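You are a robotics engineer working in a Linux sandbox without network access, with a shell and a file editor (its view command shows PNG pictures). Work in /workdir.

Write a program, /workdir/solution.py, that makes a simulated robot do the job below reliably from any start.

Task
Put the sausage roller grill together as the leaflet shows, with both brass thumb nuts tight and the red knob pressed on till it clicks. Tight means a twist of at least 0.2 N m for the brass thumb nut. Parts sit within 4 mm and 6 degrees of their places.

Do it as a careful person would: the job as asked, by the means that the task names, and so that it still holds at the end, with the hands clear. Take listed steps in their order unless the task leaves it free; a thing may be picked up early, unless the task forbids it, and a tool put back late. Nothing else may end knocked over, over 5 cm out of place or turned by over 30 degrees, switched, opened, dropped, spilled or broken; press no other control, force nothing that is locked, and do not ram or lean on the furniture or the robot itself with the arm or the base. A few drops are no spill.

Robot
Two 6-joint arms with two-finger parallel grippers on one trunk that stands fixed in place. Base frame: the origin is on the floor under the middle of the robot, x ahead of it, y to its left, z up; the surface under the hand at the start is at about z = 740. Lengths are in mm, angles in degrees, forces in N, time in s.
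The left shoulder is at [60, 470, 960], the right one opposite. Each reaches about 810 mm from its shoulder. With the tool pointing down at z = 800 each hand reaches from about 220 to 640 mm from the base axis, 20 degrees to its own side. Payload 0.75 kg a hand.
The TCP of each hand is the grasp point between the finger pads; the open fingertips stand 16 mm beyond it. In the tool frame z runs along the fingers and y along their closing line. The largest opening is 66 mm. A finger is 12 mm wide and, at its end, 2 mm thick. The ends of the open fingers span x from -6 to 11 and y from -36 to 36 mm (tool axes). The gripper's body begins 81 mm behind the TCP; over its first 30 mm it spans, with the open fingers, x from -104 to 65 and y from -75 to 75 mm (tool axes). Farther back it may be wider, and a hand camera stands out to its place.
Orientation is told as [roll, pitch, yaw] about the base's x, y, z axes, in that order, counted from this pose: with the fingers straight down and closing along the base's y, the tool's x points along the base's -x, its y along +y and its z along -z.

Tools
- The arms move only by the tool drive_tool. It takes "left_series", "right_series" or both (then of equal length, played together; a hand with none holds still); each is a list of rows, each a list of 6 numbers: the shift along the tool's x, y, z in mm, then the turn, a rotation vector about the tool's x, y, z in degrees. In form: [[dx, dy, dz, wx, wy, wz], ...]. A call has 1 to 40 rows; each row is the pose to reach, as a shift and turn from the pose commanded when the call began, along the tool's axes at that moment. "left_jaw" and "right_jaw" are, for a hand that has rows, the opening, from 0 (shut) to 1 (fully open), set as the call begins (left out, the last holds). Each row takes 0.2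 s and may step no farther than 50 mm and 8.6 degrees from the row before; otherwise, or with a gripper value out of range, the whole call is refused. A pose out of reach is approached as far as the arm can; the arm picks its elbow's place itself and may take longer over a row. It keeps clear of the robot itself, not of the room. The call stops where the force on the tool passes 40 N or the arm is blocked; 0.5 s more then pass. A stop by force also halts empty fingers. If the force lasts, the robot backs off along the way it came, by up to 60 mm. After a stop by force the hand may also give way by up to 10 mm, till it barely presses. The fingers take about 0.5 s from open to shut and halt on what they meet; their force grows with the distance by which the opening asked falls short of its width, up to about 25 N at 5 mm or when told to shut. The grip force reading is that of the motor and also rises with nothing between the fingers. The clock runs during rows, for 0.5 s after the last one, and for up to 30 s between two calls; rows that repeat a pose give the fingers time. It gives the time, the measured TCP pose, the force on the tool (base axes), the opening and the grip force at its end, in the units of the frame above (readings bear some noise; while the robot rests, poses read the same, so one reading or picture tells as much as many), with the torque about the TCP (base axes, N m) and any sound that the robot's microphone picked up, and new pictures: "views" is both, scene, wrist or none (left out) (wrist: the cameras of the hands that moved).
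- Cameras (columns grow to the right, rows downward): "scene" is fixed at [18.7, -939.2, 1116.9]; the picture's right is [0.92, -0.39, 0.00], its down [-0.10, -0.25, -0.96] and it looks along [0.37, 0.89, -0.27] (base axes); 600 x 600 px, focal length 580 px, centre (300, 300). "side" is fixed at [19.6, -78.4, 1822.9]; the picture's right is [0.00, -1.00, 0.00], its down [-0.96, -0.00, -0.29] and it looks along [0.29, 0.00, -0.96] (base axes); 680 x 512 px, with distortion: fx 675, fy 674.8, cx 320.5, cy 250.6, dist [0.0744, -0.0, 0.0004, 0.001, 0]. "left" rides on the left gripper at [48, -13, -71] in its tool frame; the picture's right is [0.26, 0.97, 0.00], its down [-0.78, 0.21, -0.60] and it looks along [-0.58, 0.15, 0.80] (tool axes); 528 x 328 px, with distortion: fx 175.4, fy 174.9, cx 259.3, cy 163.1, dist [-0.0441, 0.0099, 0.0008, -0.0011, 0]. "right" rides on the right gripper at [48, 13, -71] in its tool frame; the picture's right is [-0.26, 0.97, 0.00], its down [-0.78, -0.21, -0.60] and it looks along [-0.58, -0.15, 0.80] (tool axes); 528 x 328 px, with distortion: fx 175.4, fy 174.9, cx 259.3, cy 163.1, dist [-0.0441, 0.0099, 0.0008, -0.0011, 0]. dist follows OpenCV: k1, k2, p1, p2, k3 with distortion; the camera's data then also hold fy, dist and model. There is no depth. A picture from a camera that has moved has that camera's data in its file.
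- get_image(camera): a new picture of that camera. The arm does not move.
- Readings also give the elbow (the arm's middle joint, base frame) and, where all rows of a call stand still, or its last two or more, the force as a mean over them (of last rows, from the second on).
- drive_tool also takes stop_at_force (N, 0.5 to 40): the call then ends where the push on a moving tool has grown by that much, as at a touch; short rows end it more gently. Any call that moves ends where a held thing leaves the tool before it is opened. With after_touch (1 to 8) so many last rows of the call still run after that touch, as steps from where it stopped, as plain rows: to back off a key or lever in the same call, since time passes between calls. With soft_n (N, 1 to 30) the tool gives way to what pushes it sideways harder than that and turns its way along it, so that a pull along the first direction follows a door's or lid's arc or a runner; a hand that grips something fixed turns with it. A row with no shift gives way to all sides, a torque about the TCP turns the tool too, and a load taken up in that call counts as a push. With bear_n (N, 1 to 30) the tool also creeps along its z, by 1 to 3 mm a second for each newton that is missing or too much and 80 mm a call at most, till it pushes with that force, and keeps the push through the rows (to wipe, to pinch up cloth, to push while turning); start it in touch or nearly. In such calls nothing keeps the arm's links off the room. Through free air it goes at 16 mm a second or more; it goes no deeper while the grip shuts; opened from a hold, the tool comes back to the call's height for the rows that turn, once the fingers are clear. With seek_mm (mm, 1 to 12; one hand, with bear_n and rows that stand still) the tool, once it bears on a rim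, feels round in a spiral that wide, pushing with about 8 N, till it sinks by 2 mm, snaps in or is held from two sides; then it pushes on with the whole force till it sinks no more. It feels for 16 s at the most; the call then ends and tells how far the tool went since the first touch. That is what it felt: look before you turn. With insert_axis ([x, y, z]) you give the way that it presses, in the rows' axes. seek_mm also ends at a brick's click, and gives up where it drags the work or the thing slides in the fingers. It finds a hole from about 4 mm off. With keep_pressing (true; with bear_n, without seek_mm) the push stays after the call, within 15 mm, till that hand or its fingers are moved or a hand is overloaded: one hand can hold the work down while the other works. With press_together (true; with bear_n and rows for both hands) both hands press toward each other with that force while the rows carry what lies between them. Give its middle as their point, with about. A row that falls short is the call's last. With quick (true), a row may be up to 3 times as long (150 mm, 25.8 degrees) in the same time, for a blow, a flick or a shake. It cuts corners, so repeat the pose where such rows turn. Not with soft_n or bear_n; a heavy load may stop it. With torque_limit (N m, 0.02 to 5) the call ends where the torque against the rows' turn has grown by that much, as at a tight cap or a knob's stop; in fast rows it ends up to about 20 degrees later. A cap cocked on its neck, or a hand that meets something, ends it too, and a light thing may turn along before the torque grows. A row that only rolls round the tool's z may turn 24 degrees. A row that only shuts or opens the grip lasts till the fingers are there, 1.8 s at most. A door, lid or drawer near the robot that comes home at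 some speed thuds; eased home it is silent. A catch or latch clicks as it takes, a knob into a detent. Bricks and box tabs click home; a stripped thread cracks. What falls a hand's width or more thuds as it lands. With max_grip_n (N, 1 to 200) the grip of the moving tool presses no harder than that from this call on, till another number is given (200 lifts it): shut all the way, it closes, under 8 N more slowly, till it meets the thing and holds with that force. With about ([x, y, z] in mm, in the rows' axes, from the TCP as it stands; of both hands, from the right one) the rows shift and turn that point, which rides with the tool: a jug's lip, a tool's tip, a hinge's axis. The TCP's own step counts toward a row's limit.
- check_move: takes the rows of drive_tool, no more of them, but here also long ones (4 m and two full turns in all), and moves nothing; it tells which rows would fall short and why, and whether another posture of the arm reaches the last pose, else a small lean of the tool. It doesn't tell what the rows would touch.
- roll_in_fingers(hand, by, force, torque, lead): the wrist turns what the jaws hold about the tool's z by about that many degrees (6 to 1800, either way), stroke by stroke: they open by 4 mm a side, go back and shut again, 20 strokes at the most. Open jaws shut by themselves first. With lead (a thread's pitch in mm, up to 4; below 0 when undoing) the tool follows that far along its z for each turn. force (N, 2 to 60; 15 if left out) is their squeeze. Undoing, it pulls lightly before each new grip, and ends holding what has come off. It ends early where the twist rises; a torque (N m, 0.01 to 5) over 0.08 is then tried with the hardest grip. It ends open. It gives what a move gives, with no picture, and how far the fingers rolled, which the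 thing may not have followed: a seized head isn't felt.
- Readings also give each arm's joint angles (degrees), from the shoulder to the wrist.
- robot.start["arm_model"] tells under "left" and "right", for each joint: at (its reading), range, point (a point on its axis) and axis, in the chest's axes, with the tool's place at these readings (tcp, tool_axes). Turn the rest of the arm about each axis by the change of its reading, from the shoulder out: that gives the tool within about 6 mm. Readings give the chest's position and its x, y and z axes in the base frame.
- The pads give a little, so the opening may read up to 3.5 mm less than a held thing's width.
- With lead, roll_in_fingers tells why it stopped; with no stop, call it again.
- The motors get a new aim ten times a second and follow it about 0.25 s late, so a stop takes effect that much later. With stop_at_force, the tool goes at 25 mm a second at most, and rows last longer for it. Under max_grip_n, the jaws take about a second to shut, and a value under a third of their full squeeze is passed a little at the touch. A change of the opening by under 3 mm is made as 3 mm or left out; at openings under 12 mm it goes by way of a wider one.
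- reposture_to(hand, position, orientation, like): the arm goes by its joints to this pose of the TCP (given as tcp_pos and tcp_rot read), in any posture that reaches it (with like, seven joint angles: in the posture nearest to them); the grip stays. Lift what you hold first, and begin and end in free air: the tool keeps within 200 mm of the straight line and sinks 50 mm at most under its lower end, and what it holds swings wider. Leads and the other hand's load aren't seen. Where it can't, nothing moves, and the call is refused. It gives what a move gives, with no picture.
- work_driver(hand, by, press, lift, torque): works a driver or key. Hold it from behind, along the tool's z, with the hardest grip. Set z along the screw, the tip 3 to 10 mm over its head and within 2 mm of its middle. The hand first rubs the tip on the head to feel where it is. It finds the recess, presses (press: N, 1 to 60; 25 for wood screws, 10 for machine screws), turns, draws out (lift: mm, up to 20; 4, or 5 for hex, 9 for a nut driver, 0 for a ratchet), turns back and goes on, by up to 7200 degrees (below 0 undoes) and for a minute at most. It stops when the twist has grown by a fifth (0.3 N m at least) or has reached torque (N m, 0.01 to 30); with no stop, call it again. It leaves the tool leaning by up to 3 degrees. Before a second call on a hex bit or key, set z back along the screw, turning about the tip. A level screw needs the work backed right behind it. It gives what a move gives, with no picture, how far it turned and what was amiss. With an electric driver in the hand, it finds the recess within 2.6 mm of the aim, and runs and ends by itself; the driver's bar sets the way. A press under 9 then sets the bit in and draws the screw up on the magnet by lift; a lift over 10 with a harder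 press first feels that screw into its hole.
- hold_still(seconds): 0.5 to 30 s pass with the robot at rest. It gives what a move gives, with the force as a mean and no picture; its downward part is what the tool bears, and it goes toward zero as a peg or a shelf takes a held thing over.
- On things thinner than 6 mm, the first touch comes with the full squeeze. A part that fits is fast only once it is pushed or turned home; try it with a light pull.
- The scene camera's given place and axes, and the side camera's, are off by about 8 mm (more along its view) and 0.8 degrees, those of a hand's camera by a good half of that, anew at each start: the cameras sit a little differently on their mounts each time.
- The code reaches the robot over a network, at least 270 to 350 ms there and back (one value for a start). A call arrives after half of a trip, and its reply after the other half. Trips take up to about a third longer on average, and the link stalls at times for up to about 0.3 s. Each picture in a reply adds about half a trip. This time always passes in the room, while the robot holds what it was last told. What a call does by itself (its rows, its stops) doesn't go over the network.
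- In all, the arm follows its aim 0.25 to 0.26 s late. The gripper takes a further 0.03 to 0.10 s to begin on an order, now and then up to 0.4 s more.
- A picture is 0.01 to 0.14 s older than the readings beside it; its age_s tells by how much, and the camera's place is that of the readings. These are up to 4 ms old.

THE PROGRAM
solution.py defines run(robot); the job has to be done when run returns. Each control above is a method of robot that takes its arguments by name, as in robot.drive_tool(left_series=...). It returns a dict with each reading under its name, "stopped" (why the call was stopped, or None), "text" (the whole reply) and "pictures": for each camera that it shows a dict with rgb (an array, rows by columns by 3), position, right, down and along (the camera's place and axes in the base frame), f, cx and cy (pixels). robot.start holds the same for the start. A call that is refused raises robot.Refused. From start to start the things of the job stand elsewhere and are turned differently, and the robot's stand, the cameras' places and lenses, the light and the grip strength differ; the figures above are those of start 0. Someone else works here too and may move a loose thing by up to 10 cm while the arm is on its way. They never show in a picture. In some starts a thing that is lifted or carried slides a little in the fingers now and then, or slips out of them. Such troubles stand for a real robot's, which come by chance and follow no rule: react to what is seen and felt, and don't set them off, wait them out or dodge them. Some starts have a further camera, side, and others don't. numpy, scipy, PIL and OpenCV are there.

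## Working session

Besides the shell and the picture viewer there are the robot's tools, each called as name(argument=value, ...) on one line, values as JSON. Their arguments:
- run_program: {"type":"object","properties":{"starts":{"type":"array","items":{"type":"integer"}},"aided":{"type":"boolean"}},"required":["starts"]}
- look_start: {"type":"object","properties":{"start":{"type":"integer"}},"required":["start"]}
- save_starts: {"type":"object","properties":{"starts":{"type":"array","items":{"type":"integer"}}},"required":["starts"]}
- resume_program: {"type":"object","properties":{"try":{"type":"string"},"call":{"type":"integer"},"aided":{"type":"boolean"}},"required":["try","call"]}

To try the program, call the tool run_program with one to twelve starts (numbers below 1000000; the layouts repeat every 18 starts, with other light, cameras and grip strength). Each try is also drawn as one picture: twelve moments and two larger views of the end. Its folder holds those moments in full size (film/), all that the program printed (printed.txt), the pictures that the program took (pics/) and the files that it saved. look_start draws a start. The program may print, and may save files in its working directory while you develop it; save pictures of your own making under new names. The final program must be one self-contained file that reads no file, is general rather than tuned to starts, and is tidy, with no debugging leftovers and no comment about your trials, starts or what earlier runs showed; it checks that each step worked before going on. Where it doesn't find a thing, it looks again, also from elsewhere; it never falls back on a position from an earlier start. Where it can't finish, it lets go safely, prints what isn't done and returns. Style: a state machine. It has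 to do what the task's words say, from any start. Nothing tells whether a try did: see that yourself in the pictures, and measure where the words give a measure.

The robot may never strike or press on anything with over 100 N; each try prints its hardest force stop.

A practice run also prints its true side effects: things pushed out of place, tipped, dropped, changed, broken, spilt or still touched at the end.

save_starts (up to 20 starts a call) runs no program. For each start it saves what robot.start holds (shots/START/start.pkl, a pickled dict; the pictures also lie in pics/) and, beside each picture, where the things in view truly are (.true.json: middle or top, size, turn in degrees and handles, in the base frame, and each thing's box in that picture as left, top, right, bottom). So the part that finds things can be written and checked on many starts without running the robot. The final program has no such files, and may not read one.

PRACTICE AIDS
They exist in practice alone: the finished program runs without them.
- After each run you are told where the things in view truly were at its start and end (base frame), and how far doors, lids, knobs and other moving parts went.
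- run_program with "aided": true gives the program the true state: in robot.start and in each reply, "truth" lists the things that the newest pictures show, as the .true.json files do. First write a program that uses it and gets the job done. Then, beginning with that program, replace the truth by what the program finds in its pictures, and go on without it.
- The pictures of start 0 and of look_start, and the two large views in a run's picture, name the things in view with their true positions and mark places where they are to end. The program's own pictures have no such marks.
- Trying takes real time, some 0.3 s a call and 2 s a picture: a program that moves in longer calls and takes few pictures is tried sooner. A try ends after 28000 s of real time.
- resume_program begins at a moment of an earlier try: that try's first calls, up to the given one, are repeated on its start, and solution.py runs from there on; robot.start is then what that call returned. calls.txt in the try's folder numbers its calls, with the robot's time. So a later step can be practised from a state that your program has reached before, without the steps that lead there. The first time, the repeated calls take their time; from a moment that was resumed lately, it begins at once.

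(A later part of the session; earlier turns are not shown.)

```bash
cd /workdir; cat src/c_picture.py src/e_arm.py
```

```text
# ---------------------------------------------------------------- pictures and edge matching

OPPONENT = np.array([[1 / 3, 1 / 3, 1 / 3], [-1, 0, 1], [-0.5, 1, -0.5]])
OPPONENT_SPREAD = np.array([0.55, 0.16, 0.12])
PEAKS = 4


class Picture:
    """One picture, its lens and the camera pose that came with it."""

    def __init__(self, data):
        self.rgb = np.asarray(data["rgb"], np.float32)[..., :3]
        self.height, self.width = self.rgb.shape[:2]
        self.focal = np.array([data["f"], data.get("fy", data["f"])], float)
        self.centre = np.array([data["cx"], data["cy"]], float) - 0.5
        self.dist = np.array(data.get("dist", np.zeros(5)), float)
        left, _, right = np.linalg.svd(np.c_[data["right"], data["down"], data["along"]])
        self.given = frame(data["position"], left @ right)
        level = self.rgb.mean(2)
        grey = (np.ptp(self.rgb, axis=2) < 0.25 * level) & (level > 50) & (self.rgb.max(2) < 245)
        if grey.sum() > 2000:
            cast = np.median(self.rgb[grey] / level[grey, None], axis=0)
            self.rgb = self.rgb / cast.astype(np.float32)
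        smooth = cv2.GaussianBlur(self.rgb @ OPPONENT.T.astype(np.float32), (0, 0), 0.7)
        self.level = cv2.GaussianBlur(smooth[..., 0], (0, 0), 2.5) + 15
        self.opponent = smooth
        self.slope = [cv2.Sobel(smooth, cv2.CV_32F, dx, 1 - dx, ksize=3, scale=1 / 8) / self.level[..., None]
                      for dx in (1, 0)]

    def project(self, points):
        """The pixels of points given in the camera's frame."""
        x, y = (points[..., :2] / np.maximum(points[..., 2:], 1e-3)).T
        k1, k2, p1, p2, k3 = self.dist
        r2 = np.minimum(x * x + y * y, 9.0)
        gain = 1 + r2 * (k1 + r2 * (k2 + r2 * k3))
        bent = np.array([x * gain + 2 * p1 * x * y + p2 * (r2 + 2 * x * x),
                         y * gain + 2 * p2 * x * y + p1 * (r2 + 2 * y * y)]).T
        return bent * self.focal + self.centre

    def rays(self, pixels):
        """The directions of pixels in the camera's frame."""
        pixels = np.atleast_2d(pixels).astype(float)
        rays = np.c_[(pixels - self.centre) / self.focal, np.ones(len(pixels))]
        for _ in range(8):
            rays[:, :2] += (pixels - self.project(rays)) / self.focal
        return rays

    def shows(self, pixels, border=3):
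        return ((pixels > border) & (pixels < [self.width - 1 - border, self.height - 1 - border])).all(-1)

    def looks_like(self, material):
        """Which pixels could show a material."""
        level = self.opponent[..., 0]
        tint = self.opponent[..., 1:] / (level[..., None] + 15) / [0.25, 0.1]
        coloured = np.array([BLUE, BRASS, RED, WOOD])
        strength = tint @ unit(COLOURS[coloured] @ OPPONENT[1:].T / [0.25, 0.1]).T
        if material in coloured:
            return (coloured[strength.argmax(-1)] == material) & (strength.max(-1) > (0.9 if material == BLUE else 1.3))
        board = level[strength[..., 0] > 2]
        board = np.median(board) if len(board) > 500 else 0.8 * np.median(level)
        if material == BLACK:
            return (level < 0.95 * board) & (strength.max(-1) < 1.6)
        return (level > 0.75 * board) & (strength.max(-1) < 1.1)

    def beyond_board(self):
        """One for the pixels that do not lie well inside the outline of the board's blue."""
        blue = cv2.morphologyEx(self.looks_like(BLUE).astype(np.uint8), cv2.MORPH_OPEN, np.ones((3, 3)))
        _, labels, stats, _ = cv2.connectedComponentsWithStats(blue)
        areas, inside = np.r_[0, stats[1:, cv2.CC_STAT_AREA]], np.zeros(blue.shape, np.float32)
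        for label in np.flatnonzero(areas > max(150, areas.max() / 8)):
            cv2.fillConvexPoly(inside, cv2.convexHull(cv2.findNonZero((labels == label).astype(np.uint8))), 1)
        return 1 - cv2.erode(inside, np.ones((9, 9)))

    @staticmethod
    def read(image, pixels):
        return cv2.remap(image, pixels.astype(np.float32), None, cv2.INTER_LINEAR, borderMode=cv2.BORDER_REPLICATE)


def cast_all(things, eye, rays):
    """Depth, material and index of the first of the (shape, pose) pairs that each ray meets."""
    depth, material, owner = np.full(len(rays), np.inf), np.zeros(len(rays), int), np.full(len(rays), -1)
    for index, (shape, pose) in enumerate(things):
        local = inverse(pose)
        near, stuff = shape.cast(apply(local, eye), rays @ local[:3, :3].T)
        nearer = near < depth
        depth[nearer], material[nearer], owner[nearer] = near[nearer], stuff[nearer], index
    return depth, material, owner


class Edges:
    """The model edges that a camera should see, each with the picture's edges that lie near it."""

    def __init__(self, picture, camera, things, wanted, spacing=4.0):
        eye, view = camera[:3, 3], inverse(camera)
        rows = []
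        for index in wanted:
            shape, pose = things[index]
            points, steps, kinds, insides = shape.outline(apply(inverse(pose), eye))
            points, steps = apply(pose, points), steps @ pose[:3, :3].T
            local = apply(view, points)
            pixels = picture.project(local)
            along = picture.project(local + 0.01 * steps @ view[:3, :3].T) * 100 - pixels * 100
            length = np.linalg.norm(along, axis=1)
            keep = (local[:, 2] > 8) & picture.shows(pixels) & (length > 0.05)
            keep &= (np.diff(np.cumsum(np.minimum(length, spacing) * keep) // spacing, prepend=0) > 0) | (kinds > 0)
            rows.append((points[keep], pixels[keep], unit(along[keep]), kinds[keep], insides[keep],
                         np.full(keep.sum(), index), np.flatnonzero(keep)))
        points, pixels, along, kinds, insides, owner, number = (np.concatenate(c) for c in zip(*rows))
        normals = np.c_[-along[:, 1], along[:, 0]]
        count = len(points)
        beside = picture.rays(np.r_[pixels + 1.2 * normals, pixels - 1.2 * normals]) @ camera[:3, :3].T
        depth, material, _ = cast_all(things, eye, np.r_[points - eye, beside])
        distance = np.linalg.norm(points - eye, axis=1)
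        keep = (1 - depth[:count]) * distance < 0.6
        ahead, behind = material[count:2 * count], np.where(insides > 0, insides, material[2 * count:])
        self.points, self.pixels, self.normals = points[keep], pixels[keep], normals[keep]
        self.owner, self.number = owner[keep], number[keep]
        local = apply(view, self.points)
        moved = picture.project(local[:, None] + 0.01 * view[:3, :3].T[None]) if len(local) else np.zeros((0, 3, 2))
        self.gain = ((moved - self.pixels[:, None]) * self.normals[:, None]).sum(2) * 100
        self.kinds, self.ahead, self.behind = kinds[keep], ahead[keep], behind[keep]

    def search(self, picture, reach):
        """Looks across each model edge for changes of the colours that should meet there."""
        kinds, ahead, behind = self.kinds, self.ahead, self.behind
        ticks = np.arange(-reach - 1, reach + 1.1, 0.5)
        spots = self.pixels[:, None] + ticks[None, :, None] * self.normals[:, None]
        slope_x, slope_y = (picture.read(slope, spots) for slope in picture.slope)
        nx, ny = self.normals[:, 0, None, None], self.normals[:, 1, None, None]
        over, along = slope_x * nx + slope_y * ny, slope_y * nx - slope_x * ny
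        first, second = COLOURS[ahead] @ OPPONENT.T, COLOURS[behind] @ OPPONENT.T
        change = (first - second) / ((first[:, :1] + second[:, :1]) / 2 + 15)
        change[(np.minimum(ahead, behind) == NOTHING) & (np.maximum(ahead, behind) != BLACK), 0] = 0
        contrast = np.linalg.norm(change / OPPONENT_SPREAD, axis=1)
        self.telling = contrast > 1.1
        blend = change / OPPONENT_SPREAD ** 2 / np.maximum(contrast, 1e-6)[:, None] ** 2
        signed = (np.einsum("ntc,nc->nt", over, blend) - 0.6 * np.abs(np.einsum("ntc,nc->nt", along, blend))) / 0.12
        plain = (np.hypot(over[..., 0], 0.5 * over[..., 1]) - 0.6 * np.hypot(along[..., 0], 0.5 * along[..., 1])) / 0.05
        response = np.where(self.telling[:, None], signed, plain)
        dark = kinds == DARK_LINE
        if dark.any():
            grey = picture.read(picture.opponent[..., 0], spots[dark])
            sides = np.minimum(np.roll(grey, 6, axis=1), np.roll(grey, -6, axis=1))
            depth = cv2.GaussianBlur(grey, (7, 1), 2.0, sigmaY=0)
            valley = (depth <= np.roll(depth, 1, axis=1)) & (depth < np.roll(depth, -1, axis=1))
            response[dark] = np.where(valley, (sides - grey) / (sides + 15) / 0.15, 0)
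        left, middle, right = response[:, :-2], response[:, 1:-1], response[:, 2:]
        height = np.where((middle >= left) & (middle > right) & (middle > 0.12), middle, 0)
        height *= picture.shows(spots[:, 1:-1], 1)
        border = (np.minimum(ahead, behind) == NOTHING) & (np.maximum(ahead, behind) == BLUE)
        if reach > 6 and border.any():
            height[border] *= picture.read(picture.beyond_board, spots[border, 1:-1])
        exact = ticks[1:-1] + 0.25 * (right - left) / np.maximum(2 * middle - left - right, 1e-6)
        if dark.any():
            left, middle, right = depth[:, :-2], depth[:, 1:-1], depth[:, 2:]
            exact[dark] = ticks[1:-1] + 0.25 * (left - right) / np.maximum(left + right - 2 * middle, 1e-6)
        rank = np.argsort(-np.tanh(height) + np.abs(ticks[1:-1]) * 0.3 / reach * (height > 0), axis=1)[:, :PEAKS]
        self.strengths = np.tanh(np.take_along_axis(height, rank, 1)) ** 2
        self.offsets = np.take_along_axis(exact, rank, 1) * (self.strengths > 0)
        self.telling |= dark

    def jacobian(self, pivot):
        """Pixels across each edge for a twist of its point about the pivot."""
        return np.c_[self.gain, np.cross(self.points - pivot, self.gain) * RAD]

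    def weigh(self, shifts, blur):
        """For edges shifted by so many pixels: the weight of each match, its offset and its score."""
        fit = self.strengths * np.exp(-0.5 * ((self.offsets - shifts[..., None]) / blur) ** 2)
        total = fit.sum(-1)
        return total / (total + 0.15), (fit * self.offsets).sum(-1) / (total + 1e-9), np.log1p(total / 0.3)

    def solve(self, jacobian, mean, covariance, blurs, starts=1, noise=2.5, rows=None):
        """The parameters that lay the model's edges best on the picture's, and the information gained."""
        worth = np.where(self.telling, 1.0, 0.6) / noise ** 2 * (1 if rows is None else rows)
        prior = np.linalg.inv(covariance)
        spread = np.random.default_rng(0).standard_normal((starts, len(mean))) @ np.linalg.cholesky(covariance).T
        guesses = (mean + spread) * (np.arange(starts) > 0)[:, None]
        for step, blur in enumerate(blurs):
            weight, offset, score = self.weigh(guesses @ jacobian.T, blur)
            if step >= len(blurs) // 3 and len(guesses) > 6:
                best = np.argsort(-self.merit(score, worth, guesses - mean, prior))[:max(6, len(guesses) // 2)]
                guesses, weight, offset = guesses[best], weight[best], offset[best]
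            weight = weight * worth / max(1.0, blur / 1.5)
            gained = np.einsum("hn,ni->hin", weight, jacobian) @ jacobian
            pull = (weight * offset) @ jacobian + prior @ mean
            guesses = np.linalg.solve(gained + prior, pull[..., None])[..., 0]
        weight, _, score = self.weigh(guesses @ jacobian.T, blurs[-1])
        best = int(np.argmax(self.merit(score, worth, guesses - mean, prior)))
        self.weight = weight[best]
        return guesses[best], gained[best]

    @staticmethod
    def merit(score, worth, away, prior):
        return score @ worth - 0.5 * ((away @ prior) * away).sum(1)


# ---------------------------------------------------------------- the arms

JOINT_AXES = np.array([Z, Y, Y, X, Y, X])
TOOL_AXES = np.c_[-Z, Y, X]
UPPER_ARM, FOREARM, HAND_LENGTH, OPEN = 305.8, 300.0, 199.7, 66.0
LINKS = np.array([0 * X, UPPER_ARM * Z, FOREARM * X, 0 * X, HAND_LENGTH * X, 0 * X])
JOINT_RANGE = np.array([(-120, 120), (-85, 79), (-76, 74), (-150, 150), (8, 123), (-171, 171)], float)
JOINT_STIFFNESS = np.array([43.0, 265.0, 227.0, 10.0, 37.0, 10.0])
LONGEST_SPAN = 602.0


class Trouble(Exception):
    """A step did not work out."""


class Dropped(Trouble):
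    """A part has slipped out of the fingers."""


def forward(base, joints):
    """The tool's pose, and its twist for each degree of each joint."""
    pose, origins, axes = base, [], []
    for axis, link, angle in zip(JOINT_AXES, LINKS, joints):
        origins.append(pose[:3, 3])
        axes.append(pose[:3, :3] @ axis)
        rotation = turn(axis * angle)
        pose = pose @ frame(rotation @ link, rotation)
    return pose @ frame(rotation=TOOL_AXES), np.c_[np.cross(axes, pose[:3, 3] - origins) * RAD, axes].T


def backward(base, pose):
    """The joint angles, elbow up, that bring the tool to a pose or as near as the arm is long."""
    local = inverse(base) @ pose
    wrist = apply(local, -HAND_LENGTH * Z)
    span = min(norm(wrist), LONGEST_SPAN)
    at_shoulder = np.arccos(np.clip((span ** 2 + UPPER_ARM ** 2 - FOREARM ** 2) / (2 * span * UPPER_ARM), -1, 1))
    at_elbow = np.arccos(np.clip((UPPER_ARM ** 2 + FOREARM ** 2 - span ** 2) / (2 * UPPER_ARM * FOREARM), -1, 1))
    slew = np.arctan2(wrist[1], wrist[0]) / RAD
    lift = (np.arctan2(norm(wrist[:2]), wrist[2]) - at_shoulder) / RAD
    elbow = 90 - at_elbow / RAD
    rest = (turn(slew * Z) @ turn((lift + elbow) * Y)).T @ local[:3, :3] @ TOOL_AXES.T
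    hand = np.arctan2(rest[1, 0], -rest[2, 0]), np.arccos(np.clip(rest[0, 0], -1, 1)), np.arctan2(rest[0, 1], rest[0, 2])
    return np.r_[slew, lift, elbow, np.degrees(hand)]


def lag(joints, lean):
    """How far each joint's aim lies from the joint: its sag, and its friction, which opposes the way it leans."""
    upper, fore = joints[1] * RAD, (joints[1] + joints[2]) * RAD
    load = np.array([0, 0.6 * np.sin(upper) + 0.55 * np.cos(fore), np.cos(fore), 0, 0, 0])
    friction = np.array([0.11, 0.3, 0.15, 0.1, 0.1, 0.22]) + np.array([0, 0.5, 0.2, 0, 0, 0]) * np.abs(load)
    friction[2] *= np.interp(joints[2], (-50, -30, 0), (0.62, 0.92, 1))
    return lean * friction - np.array([0, 1.15, 0.55, 0, 0, 0]) * load


class Arm:
    """One arm: its readings, what is known of their errors, and moves to true poses."""

    def __init__(self, robot, name, sounds):
        self.robot, self.name, self.sounds = robot, name, sounds
        self.side = 1 if name == "left" else -1
        self.shoulder = frame(np.add(robot.start["chest position"], robot.start["arm_model"][name]["point"][1]))
        self.base, self.offsets, self.slack = self.shoulder, np.zeros(6), np.zeros(6)
        self.take(robot.start)
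        self.lean, self.goal, self.aim = np.zeros(6), self.joints, self.joints
        self.partner, self.gripped = None, 0.0
        self.picture, self.seen_from = Picture(robot.start["pictures"][name]), self.reading
        self.mount = inverse(self.reading) @ self.picture.given

    def take(self, reply):
        """Takes in the readings of a reply."""
        rotation = Rotation.from_euler("xyz", reply[self.name + "_tcp_rot"], degrees=True).as_matrix() @ DOWN
        self.reading = frame(reply[self.name + "_tcp_pos"], rotation)
        self.joints = backward(self.shoulder, self.reading)
        self.opening = reply[self.name + "_gripper_width"]
        self.force, self.torque = np.array(reply[self.name + "_contact_force"]), np.array(reply[self.name + "_ft_torque"])
        self.reply = reply

    def listen(self, reply):
        self.sounds += re.findall(r"heard: (.*)", reply["text"])
        if 'heard' in reply["text"]: log('HEARD', self.sounds[-1:])

    def take_picture(self):
        reply = self.robot.get_image(camera=self.name)
        self.listen(reply)
        self.picture = Picture(reply["pictures"][self.name])

    @property
    def pose(self):
        return self.placed(self.joints)

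    @property
    def lost_hold(self):
        return self.opening < max(self.gripped - 5, self.gripped / 3)

    @property
    def camera(self):
        return self.pose @ self.mount

    def outfit(self, pose=None, opening=None):
        """The shapes and poses of the fingers and the gripper's body."""
        pose, opening = self.pose if pose is None else pose, self.opening if opening is None else opening
        return [(finger, pose @ frame(side * opening / 2 * Y)) for finger, side in zip(FINGERS, (-1, 1))] + [(HAND, pose)]

    def solve(self, pose):
        return backward(self.base, nudged(pose, -self.slack)) - self.offsets

    def margin(self, pose):
        """By how many degrees the joints keep within their ranges at a pose."""
        joints = self.solve(pose)
        return float(np.minimum(joints - JOINT_RANGE[:, 0], JOINT_RANGE[:, 1] - joints).min())

    def keeps_off_trunk(self, pose):
        """Whether the gripper's body stays clear of the beam between the arms and of this arm's foot."""
        corners = apply(pose, HAND_CORNERS) - self.shoulder[:3, 3]
        beam = (corners[:, 0] < 116) & (corners[:, 2] < -74)
        foot = (np.hypot(corners[:, 0], corners[:, 1]) < 128) & (corners[:, 2] < -45)
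        return not (beam | foot).any()

    def placed(self, joints):
        """The true pose of the tool at some joint readings."""
        return nudged(forward(self.base, joints + self.offsets)[0], self.slack)

    def route(self, start, pose, straight=True, speed=1.0):
        """Joint angles, one set for each row, on the way to a pose; slow where a stretched arm would misread forces."""
        here, shares = self.placed(start), np.linspace(0, 1, 25)
        if straight:
            twist = difference(pose, here)
            way = np.array([start] + [self.solve(nudged(here, twist * share)) for share in shares[1:]])
        else:
            way = start + shares[:, None] * (self.solve(pose) - start)
        way = np.clip(way, *JOINT_RANGE.T)
        steps = [difference(b, a) for a, b in itertools.pairwise(self.placed(joints) for joints in way)]
        speeds = np.minimum(speed, np.interp(way[1:, 2], (-62, -42), (0.35, 1)))
        rows = np.cumsum(np.r_[0, [max(norm(s[:3]) / 34, norm(s[3:]) / 6.5) for s in steps] / speeds] + 1e-9)
        ticks = np.linspace(0, rows[-1], int(rows[-1]) + 2)[1:]
        return list(np.array([np.interp(ticks, rows, column) for column in way.T]).T)

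    def begin(self):
        """Takes the joints as they are for the start of a move."""
        self.goal, self.aim = self.joints, self.joints + lag(self.joints, self.lean)
        return self.goal

    def aims(self, way):
        """The aims that lead the joints along a way in spite of sag and friction."""
        aims = []
        for goal in way:
            moves = np.abs(goal - self.goal) > 0.03
            self.lean, self.goal = np.where(moves, np.sign(goal - self.goal), self.lean), np.where(moves, goal, self.goal)
            aims.append(self.goal + lag(self.goal, self.lean))
        return aims

    def rows(self, aims):
        """The rows of one call that lead through the first aims, and the aims that are left."""
        start = last = forward(self.shoulder, self.aim)[0]
        rows, aims = [], list(aims)
        while aims and len(rows) < 36:
            self.aim = aims.pop(0)
            goal = forward(self.shoulder, self.aim)[0]
            twist = difference(goal, last)
            count = int(max(norm(twist[:3]) / 49, norm(twist[3:]) / 8.4)) + 1
            for share in np.arange(1, count + 1) / count:
                step = inverse(start) @ nudged(last, twist * share)
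                rows.append(np.r_[step[:3, 3], turn_vector(step)].tolist())
            last = goal
        return rows, aims

    def follow(self, way, jaw=None, **options):
        """Leads the joints along a way. Gives False where a limit that was asked for ended it."""
        limited = bool(options)
        if jaw is not None:
            options[self.name + "_jaw"] = float(np.clip(jaw / OPEN, 0, 1))
        aims = self.aims(way)
        while aims:
            rows, aims = self.rows(aims)
            reply = self.robot.drive_tool(**{self.name + "_series": rows}, **options)
            for arm in (self, self.partner):
                arm.take(reply)
            self.listen(reply)
            if reply["stopped"]:
                log('stopped:', reply["stopped"])
                self.begin()
                if "left the tool" in reply["stopped"]:
                    raise Dropped(reply["stopped"])
                if not limited:
                    raise Trouble(reply["stopped"])
                return False
        return True

    def move(self, *poses, speed=1.0, **options):
        """Goes through true poses on straight lines."""
        way = [self.begin()]
        for pose in poses:
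            way += self.route(way[-1], pose, speed=speed)
        return self.follow(way[1:], **options)

    def wiggle(self, pose, width=1.0, rows=24):
        """Goes slowly to a pose while the wrist circles a little, so that what the hand holds finds its way in."""
        start, share, phase = self.begin(), np.arange(1, rows + 1) / rows, np.arange(rows) * 65 * RAD
        way = start + share[:, None] * (self.solve(pose) - start)
        way[:-1, 3:5] += width * (np.c_[np.cos(phase), np.sin(phase)] * (0.2 + 0.5 * share[:, None]))[:-1]
        self.follow(way)

    def rates(self, point):
        """How far a point that rides with the tool shifts for each degree of each joint."""
        pose, rates = forward(self.base, self.joints + self.offsets)
        return rates[:3] + np.cross(rates[3:].T * RAD, pose[:3, :3] @ point).T

    def push(self, force):
        """Pushes with the fingertips, by aiming each soft joint as far off as the force bends it, and lets off again.

        Gives the pose that the tool got to.
        """
        start = self.begin()
        bend = force @ self.rates(np.array([PAD_MIDDLE, 0, FINGERTIP])) / JOINT_STIFFNESS / (1000 * RAD ** 2)
        self.follow([start + share * bend for share in (*np.linspace(0.1, 1, 10), 1, 1, 1)])
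        log('    push', force.round(1), bend.round(1), 'q', (self.joints - start).round(1), self.force)
        reached = self.pose
        self.follow([start + share * bend for share in (0.75, 0.5, 0.25, 0)])
        log('    let off', (self.joints - start).round(1), self.force)
        return reached

    def grip(self, opening, rows=3):
        self.follow([self.begin()] * rows, jaw=opening)

    def settle(self, pose, within, points=((0, 0, 0),), axes=np.eye(3), tries=5):
        """Corrects what a move has left, till some points that ride with the tool are about so near their places.

        Each correction goes by way of a small roll, since the robot ignores aims that are too near the last one.
        """
        for leeway in 1.2 ** np.arange(tries):
            here = self.pose
            misses = apply(pose, points) - apply(here, points)
            spread = np.linalg.norm((misses - misses.mean(0)) @ axes / within, axis=1).max()
            askew = spread > 0.5 * leeway or norm(difference(pose, here)[3:]) > 0.7 * leeway
            blocked = (self.force[2] > 10 or norm(self.force) > 24) and self.force @ misses.mean(0) < 0
            log('      settle', difference(here, pose).round(1), self.force, 'blocked' * bool(blocked))
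            if blocked or (np.linalg.norm(misses @ axes / within, axis=1).max() < leeway and not askew):
                return
            rates = self.rates(np.mean(points, axis=0))
            step = self.solve(pose) - self.joints if askew else np.r_[np.linalg.solve(rates[:, :3], misses.mean(0)), 0, 0, 0]
            start = self.begin()
            self.follow([start + 0.4 * step + (0, 0, 0, 0, 0, 1.5), start + 0.8 * step])
```

```bash
cd /workdir; cat src/f_world.py
```

```text
# ---------------------------------------------------------------- what is known of the world

JOINT_DOUBT = [1.2, 0.8, 0.8, 3.5, 2.5, 3.0]
BASE_DOUBT = [4.0, 4.0, 2.5, 0.5, 0.5, 0.3]
SLACK_DOUBT = np.array([0.7, 0.7, 0.6, 0.25, 0.25, 0.15])
MOUNT_DOUBT = [3.0, 3.0, 3.0, 0.3, 0.3, 0.3]
TABLE_RIM = np.array([55.0, 140.0])
CHART_ORIGIN, CHART_CELLS, CELL = np.array([160.0, -720.0]), (160, 350), 4.0
# For each kind: the inset of its probes and the yaws to try them at.
SEARCH = {"board": (14, range(-90, 90, 2)), "body": (6, range(-90, 90, 6)), "pan": (4, range(-180, 180, 4)),
          "cradle": (4, range(-90, 90, 3)), "roller": (3, range(-90, 90, 4)), "bar": (3, range(-90, 90, 3)),
          "nut": (3, (0,)), "knob": (3, (0,))}
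# The ways of lying, as yaw and roll, and the slides along a long part, that the probes cannot tell apart.
ALIKE = {"body": [(yaw, 0) for yaw in range(0, 360, 15)], "bar": [(0, 0), (0, 90)],
         "nut": [(0, 0), (0, 180), *itertools.product(range(0, 360, 30), (56, 90))],
         "knob": [(0, 0), *itertools.product(range(0, 180, 30), (90,))]}
SLIDES = {"roller": np.outer((0, -9, 9, -18, 18), Y), "bar": np.outer((0, -9, 9), X)}


def resting(shift, yaw):
    """The doubt about a thing that lies flat."""
    return np.array([shift, shift, 0.3, 0.15, 0.15, yaw])


# How far a part may have moved, in steps; the share of its edges that has to fit; and what a further step has to add.
Doubt = collections.namedtuple("Doubt", "steps needed bias")
UNMOVED = Doubt([np.zeros(6)], 0.3, 0.0)
MAY_HAVE_MOVED = Doubt([resting(1.5, 1), resting(7, 5)], 0.42, 0.0)
LIKELY_UNMOVED = Doubt([resting(0.3, 0.1), resting(7, 5)], 0.33, 0.12)
MAY_HAVE_SLID = Doubt([(1.0, 0, 1.0, 0.35, 2.0, 0.35), (5.0, 0, 5.0, 0.5, 8.0, 0.5)], 0.28, 0.0)
LIKELY_SEATED = Doubt([(0.5, 0.5, 0.4, 0.2, 0.2, 0.3), (4, 4, 8, 4, 4, 3)], 0.42, 0.1)


def carried(basis, start, end):
    """A twist about the point start, told about the point end."""
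    return np.r_[basis[:3] + np.cross(basis[3:].T * RAD, end - start).T, basis[3:]]


def probes(things, inset):
    """Spots on top of some (shape, pose) pairs just inside their outline, and just outside it: x, y, z, material, sign."""
    eye = 1e5 * Z
    half = np.max([np.abs(apply(pose, shape.points)[:, :2]).max(0) for shape, pose in things], axis=0) + inset + 12
    grid = np.stack(np.meshgrid(*(np.arange(-h, h, 2.0) for h in half), [0], indexing="ij"), -1)[:, :, 0]
    depth, material, _ = (a.reshape(grid.shape[:2]) for a in cast_all(things, eye, unit(grid.reshape(-1, 3) - eye)))
    height, main = np.maximum(1e5 - depth, -20), np.bincount(material[material > 0]).argmax()
    inward, outward = (2 * cv2.distanceTransform(m.astype(np.uint8), cv2.DIST_L2, 3) for m in (material > 0, material == 0))
    groups = [(np.abs(inward - inset - 2) <= 2) & (material == main), (inward >= inset) & (material != main)]
    groups = [np.c_[grid[g][:, :2], height[g], material[g], np.ones(g.sum())] for g in groups]
    ring, nearby = np.abs(outward - inset - 3) <= 2, cv2.dilate(height, np.ones((inset + 7, inset + 7)))
    groups.append(np.c_[grid[ring][:, :2], nearby[ring], np.tile([main, -1], (ring.sum(), 1))])
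    shuffle = np.random.default_rng(0).permutation
    return np.concatenate([shuffle(group)[:count] for group, count in zip(groups, (60, 16, 60))])


class Thing:
    """A part, whose pose is kept in the frame of whatever holds it: an arm, another part or the room."""

    def __init__(self, kind, slot):
        self.kind, self.shape, self.slot = kind, SHAPES[kind], slot
        self.local, self.holder, self.known, self.met = np.eye(4), None, False, False
        self.agreement, self.seen, self.signs_of_tightness = 0.0, 0, 0

    @property
    def pose(self):
        return self.local if self.holder is None else self.holder.pose @ self.local

    @property
    def position(self):
        return self.pose[:3, 3]

    @property
    def middle(self):
        return apply(self.pose, (self.shape.low + self.shape.high) / 2)


class World:
    """A Kalman filter over the arms' errors and the parts' poses, fed with edges in the hands' pictures."""

    def __init__(self, arms, kinds):
        self.arms = arms
        for index, arm in enumerate(arms):
            arm.slot = 24 * index
        self.things = [Thing(kind, 24 * len(arms) + 6 * index) for index, kind in enumerate(kinds)]
        doubts = np.r_[np.tile(np.r_[JOINT_DOUBT, BASE_DOUBT, SLACK_DOUBT, MOUNT_DOUBT], len(arms)), np.ones(6 * len(kinds))]
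        self.covariance = np.diag(doubts ** 2)

    def all(self, kind):
        return [thing for thing in self.things if thing.kind == kind]

    def known(self):
        return [thing for thing in self.things if thing.known and getattr(thing.holder, "known", True)]

    def family(self, thing):
        """A part, and those that it carries."""
        return [thing] + [other for other in self.things if other.holder is thing and other.known]

    def basis(self, item):
        """The twist of a part or a tool, about its origin, for each number of the state."""
        basis = np.zeros((6, len(self.covariance)))
        if isinstance(item, Arm):
            pose, rates = forward(item.base, item.joints + item.offsets)
            basis[:, item.slot:item.slot + 18] = np.c_[rates, carried(np.eye(6), item.base[:3, 3], pose[:3, 3]), np.eye(6)]
        elif item is not None:
            holder = np.eye(4) if item.holder is None else item.holder.pose
            basis = carried(self.basis(item.holder), holder[:3, 3], item.position)
            basis[:, item.slot:item.slot + 6] = np.kron(np.eye(2), holder[:3, :3])
        return basis

    def camera_basis(self, arm):
        basis = carried(self.basis(arm), arm.pose[:3, 3], arm.camera[:3, 3])
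        basis[:, arm.slot + 18:arm.slot + 24] = np.kron(np.eye(2), arm.pose[:3, :3])
        return basis

    def correct(self, step):
        for arm in self.arms:
            offsets, base, slack, mount = step[arm.slot:arm.slot + 24].reshape(4, 6)
            arm.offsets, arm.slack = arm.offsets + offsets, arm.slack + slack
            arm.base, arm.mount = nudged(arm.base, base), nudged(arm.mount, mount)
        for thing in self.things:
            thing.local = nudged(thing.local, step[thing.slot:thing.slot + 6])

    def snapshot(self):
        return self.covariance.copy(), [(item, dict(vars(item))) for item in (*self.arms, *self.things)]

    def restore(self, snapshot):
        self.covariance = snapshot[0].copy()
        for item, values in snapshot[1]:
            vars(item).update(values)

    def keep_best(self, trials):
        """Runs some trials that give a merit or None, each from the same state, and keeps the best. Tells whether there was one."""
        before, best = self.snapshot(), (-np.inf, None)
        for merit in trials:
            if merit is not None and merit > best[0]:
                best = merit, self.snapshot()
            self.restore(before)
        self.restore(best[1] or before)
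        return best[1] is not None

    def put(self, thing, pose, doubt, holder=None):
        """Starts afresh with a part's pose, given in the frame of its holder."""
        span = slice(thing.slot, thing.slot + 6)
        self.covariance[span], self.covariance[:, span] = 0, 0
        thing.local, thing.holder, thing.known, thing.met = pose, holder, True, True
        self.loosen(thing, doubt)

    def loosen(self, thing, doubt):
        """Allows for a part having moved, along the axes of its holder."""
        span = slice(thing.slot, thing.slot + 6)
        self.covariance[span, span] += np.diag(np.square(doubt))

    def attach(self, thing, holder):
        """From now on the part moves with another holder."""
        pose, outer = thing.pose, np.eye(4) if holder is None else holder.pose
        relative = self.basis(thing) - carried(self.basis(holder), outer[:3, 3], pose[:3, 3])
        change = np.eye(len(self.covariance))
        change[thing.slot:thing.slot + 6] = np.kron(np.eye(2), outer[:3, :3].T) @ relative
        self.covariance = change @ self.covariance @ change.T
        thing.local, thing.holder = inverse(outer) @ pose, holder

    def age(self, arm):
        """What the joint offsets do not explain fades as the arm moves on."""
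        moved = difference(arm.reading, arm.seen_from)
        keep = 0.96 * np.exp(-norm(moved[:3]) / 200 - norm(moved[3:]) / 120)
        span = slice(arm.slot + 12, arm.slot + 18)
        self.covariance[span] *= keep
        self.covariance[:, span] *= keep
        self.covariance[span, span] += np.diag(SLACK_DOUBT ** 2 * (1 - keep ** 2))
        arm.slack, arm.seen_from = arm.slack * keep, arm.reading

    def scenery(self):
        """Shape, pose and owner of all that may be in view."""
        return ([(thing.shape, thing.pose, thing) for thing in self.known()]
                + [(shape, pose, arm) for arm in self.arms for shape, pose in arm.outfit()])

    def edges(self, arm, group):
        """The edges of some parts or fingers in the arm's picture, and how they shift with the state."""
        scene = [entry for entry in self.scenery() if entry[0] is not HAND or entry[2] is not arm]
        wanted = [i for i, (shape, _, owner) in enumerate(scene) if owner in group and shape is not HAND]
        edges = Edges(arm.picture, arm.camera, [entry[:2] for entry in scene], wanted)
        rates = -edges.jacobian(arm.camera[:3, 3]) @ self.camera_basis(arm)
        for index in np.unique(edges.owner):
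            owner, rows = scene[index][2], edges.owner == index
            rates[rows] += edges.jacobian(owner.pose[:3, 3])[rows] @ self.basis(owner)
        edges.owners = np.array([entry[2] for entry in scene], object)[edges.owner]
        return edges, rates

    def match(self, arm, group, needed=0.3, aside=None):
        """Fits a group to the arm's picture, maybe beginning some way aside. Gives the merit, or None and changes nothing."""
        before = self.snapshot()
        values, vectors = np.linalg.eigh(self.covariance)
        root = vectors * np.sqrt(np.maximum(values, 1e-10))
        moved, reach = np.zeros(len(root)), None
        if aside is not None:
            apart = self.basis(group[0]) - carried(self.camera_basis(arm), arm.camera[:3, 3], group[0].position)
            moved = np.linalg.pinv(apart[:2] @ root) @ aside[:2]
            self.correct(root @ moved)
        for thing in group:
            thing.seen, thing.agreement = 0, 0.0
        while True:
            edges, rates = self.edges(arm, group)
            if len(rates) < 8:
                self.restore(before)
                return None
            rates = rates @ root
            first = reach is None
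            reach = np.clip(2.5 * np.percentile(np.linalg.norm(rates, axis=1), 85) + 2, 4, 36) if first else max(4, reach / 3)
            strength, ways = np.linalg.eigh(rates.T @ rates / len(rates))
            ways = ways[:, strength > min(strength[-1] / 2, (0.4 if reach > 4 else 0.02) ** 2)]
            edges.search(arm.picture, reach)
            step, gained = edges.solve(rates @ ways, -moved @ ways, np.eye(ways.shape[1]), np.geomspace(reach / 3.5, 0.8, 8),
                                       starts=int(min(120, reach ** 2 / 4)) if first and reach > 4 else 1)
            moved += ways @ step
            self.correct(root @ ways @ step)
            if reach <= 4:
                break
        worth = np.where(edges.telling, 1.0, 0.25)
        report = [(item, worth[edges.owners == item].sum(), (worth * edges.weight)[edges.owners == item].sum()) for item in group]
        fits = (worth @ edges.weight) / worth.sum() >= needed
        if fits:
            spread = root @ ways
            self.covariance -= spread @ (np.eye(len(gained)) - np.linalg.inv(np.eye(len(gained)) + gained)) @ spread.T
        else:
            self.restore(before)
        for item, seen, agreed in report:
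            item.seen, item.agreement = seen, agreed / max(seen, 1e-6)
        self.last_edges = edges
        return worth @ (edges.weight - 0.4) - moved @ moved if fits else None

    def find_fingers(self, arm):
        """Finds how a camera sits on its mount from where its picture shows the fingers."""
        def trial(shift):
            arm.mount = arm.mount @ frame(shift)
            return None if self.match(arm, [arm]) is None else arm.agreement

        self.keep_best(map(trial, itertools.product((-4, 0, 4), (-4, 0, 4), (-12, -6, 0, 6, 12))))
        log('  fingers', arm.name, round(arm.agreement, 2))

    def observe(self, arm, but=None):
        """Works in what the arm's newest picture shows of its fingers, and of the known parts but one."""
        self.age(arm)
        if not any(thing.holder is arm for thing in self.things):
            self.match(arm, [arm])
        settled = [thing for thing in self.known() if not but or but not in (thing, thing.holder)]
        if settled:
            self.match(arm, settled)

    def track(self, arm, thing, doubt):
        """Fits a part that may have moved, and tells whether it was seen."""
        def trial(rank):
            self.loosen(thing, doubt.steps[rank])
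            old = thing.local  # DEV
            merit = self.match(arm, self.family(thing), doubt.needed)
            log(f'      track {thing.kind} {rank} {thing.agreement:.2f}/{thing.seen:.0f}', merit and round(merit, 1), difference(thing.local, old).round(1))
            return merit and merit - rank * (3.5 + doubt.bias * sum(member.seen for member in self.family(thing)))

        return self.keep_best(map(trial, range(len(doubt.steps))))

    def candidates(self, arm, thing, count):
        """The places where the colours in the arm's picture suit a part best, as (x, y, yaw)."""
        picture, camera = arm.picture, arm.camera
        height, (inset, yaws) = BOARD_TOP + ROLLER_RADIUS * (thing.kind == "roller"), SEARCH[thing.kind]
        yaws = np.add(yaws, yaw_of(thing.pose))
        outline = [(other.shape, other.local) for other in self.family(thing)[1:]]
        if thing.kind != "cradle" or len(outline) < 3:
            outline.append((thing.shape, np.eye(4)))
        spots = probes(outline, inset)
        coarse = np.stack(np.meshgrid(np.arange(2, picture.width, 4), np.arange(2, picture.height, 4)), -1)
        scene = [(shape, pose) for shape, pose, owner in self.scenery() if owner is not thing and shape is not HAND]
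        behind = cast_all(scene, camera[:3, 3], picture.rays(coarse.reshape(-1, 2)) @ camera[:3, :3].T)[1]

        @functools.cache
        def votes(material):
            telling = (behind == BLUE) | ((behind == NOTHING) & (material != STEEL))
            telling = cv2.resize(telling.reshape(coarse.shape[:2]).astype(np.float32), (picture.width, picture.height))
            return np.where(picture.looks_like(material), telling, -telling)

        cells = CHART_ORIGIN + CELL * np.indices(CHART_CELLS).reshape(2, -1).T
        pad = int(np.linalg.norm(spots[:, :2], axis=1).max() / CELL) + 2

        @functools.cache
        def chart(material, z):
            local = apply(inverse(camera), np.c_[cells, np.full(len(cells), z)])
            pixels = picture.project(local)
            layer = picture.read(votes(material), pixels.reshape(*CHART_CELLS, 2))
            return np.pad(layer * (picture.shows(pixels) & (local[:, 2] > 0)).reshape(CHART_CELLS), pad)

        @functools.cache
        def evidence(material, z, sign):
            return chart(material, z) if sign > 0 else -np.minimum(chart(material, z), chart(material, BOARD_TOP))

        scores = np.zeros((len(yaws), *CHART_CELLS), np.float32)
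        for score, yaw in zip(scores, yaws):
            corners = np.rint(spots[:, :3] @ turn(yaw * Z).T / CELL).astype(int) + pad
            for (i, j, _), (_, _, z, material, sign) in zip(corners, spots):
                layer = evidence(int(material), height + 6 * round(z / 6), sign)
                score += layer[i:i + CHART_CELLS[0], j:j + CHART_CELLS[1]] / len(spots)
        best, found = scores.max(0), []
        board = self.all("board")[0]
        if board.known:
            beyond = np.abs(apply(inverse(board.pose), np.c_[cells, 0 * cells[:, 0]])[:, :2]) - BOARD_HALF
            best[(beyond > (0 if thing.kind in ("body", "cradle") else TABLE_RIM)).any(1).reshape(CHART_CELLS)] = -1
        for _ in range(count):
            i, j = np.unravel_index(cv2.blur(best, (3, 3)).argmax(), CHART_CELLS)
            found.append((float(best[i, j]), *(CHART_ORIGIN + CELL * np.array([i, j])), yaws[scores[:, i, j].argmax()]))
            best[max(i - 5, 0):i + 6, max(j - 5, 0):j + 6] = -1
        return found

    def lying(self, kind, x, y, rotation):
        """The pose of a part that lies on the board or the table with its middle over a spot."""
        shape, (board,), (cradle,) = SHAPES[kind], self.all("board"), self.all("cradle")
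        if kind in ("board", "body", "pan", "cradle"):
            return frame((x, y, BOARD_TOP), rotation)
        if kind == "roller" and cradle.known and cradle.shape.gap_to_box(apply(inverse(cradle.pose), (x, y, BOARD_TOP))) < 2:
            return frame((x, y, BOARD_TOP + CRADLE_HEIGHT), rotation)
        on_board = (np.abs(apply(inverse(board.pose), (x, y, 0))[:2]) < BOARD_HALF).all()
        middle = rotation @ (shape.low + shape.high) / 2
        height = (BOARD_TOP if on_board else TABLE_TOP) - (shape.skin @ rotation[2]).min()
        return frame((x - middle[0], y - middle[1], height), rotation)

    def choose(self, arm, thing, guesses, needed):
        """Tries several (pose, doubt) pairs for a part, and keeps the one that fits the arm's picture best."""
        def trial(pose, doubt):
            self.put(thing, pose, doubt)
            merit = self.match(arm, self.family(thing), needed)
            return merit if merit is None or gap_between([(thing.shape, thing.pose)], others) > -2.5 else None

        thing.known = False
        others = [(other.shape, other.pose) for other in self.known() if other.kind != "board"]
        return self.keep_best(itertools.starmap(trial, guesses))

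    def guesses(self, kind, x, y, yaw):
        for (extra, roll), slide in itertools.product(ALIKE.get(kind, [(0, 0)]), SLIDES.get(kind, [0 * X])):
            doubt = resting(20, 6) if kind in ("board", "body") else resting(3 + SEARCH[kind][0], 3)
            if kind in ("nut", "knob") and roll % 180:
                doubt[2:] = 1, 3, 3, 12
            rotation = turn((yaw + extra) * Z) @ turn(roll * X)
            yield self.lying(kind, *((x, y) + (rotation @ slide)[:2]), rotation), doubt

    def find(self, arm, thing):
        """Looks for a part anywhere in the arm's picture."""
        thing.known = False
        found = self.candidates(arm, thing, 3)
        least, needed = 0.3 if thing.kind in ("board", "body") else 0.45, 0.47 if thing.kind in ("body", "cradle") else 0.56
        spots = [spot for score, *spot in found if score > max(least, found[0][0] - 0.15)]
        return self.choose(arm, thing, [guess for spot in spots for guess in self.guesses(thing.kind, *spot)], needed)

    def find_board(self, arm):
        """Fits the board from several places along its length, since its long edges fit anywhere."""
        (board,), before = self.all("board"), self.snapshot()
        if not board.known:
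            if not self.find(arm, board):
                return False
            found = board.pose
            self.restore(before)
            self.put(board, found, resting(150, 20))
        return self.keep_best(self.match(arm, [board], 0.58, along * board.pose[:3, 1]) for along in range(-100, 101, 25))
```

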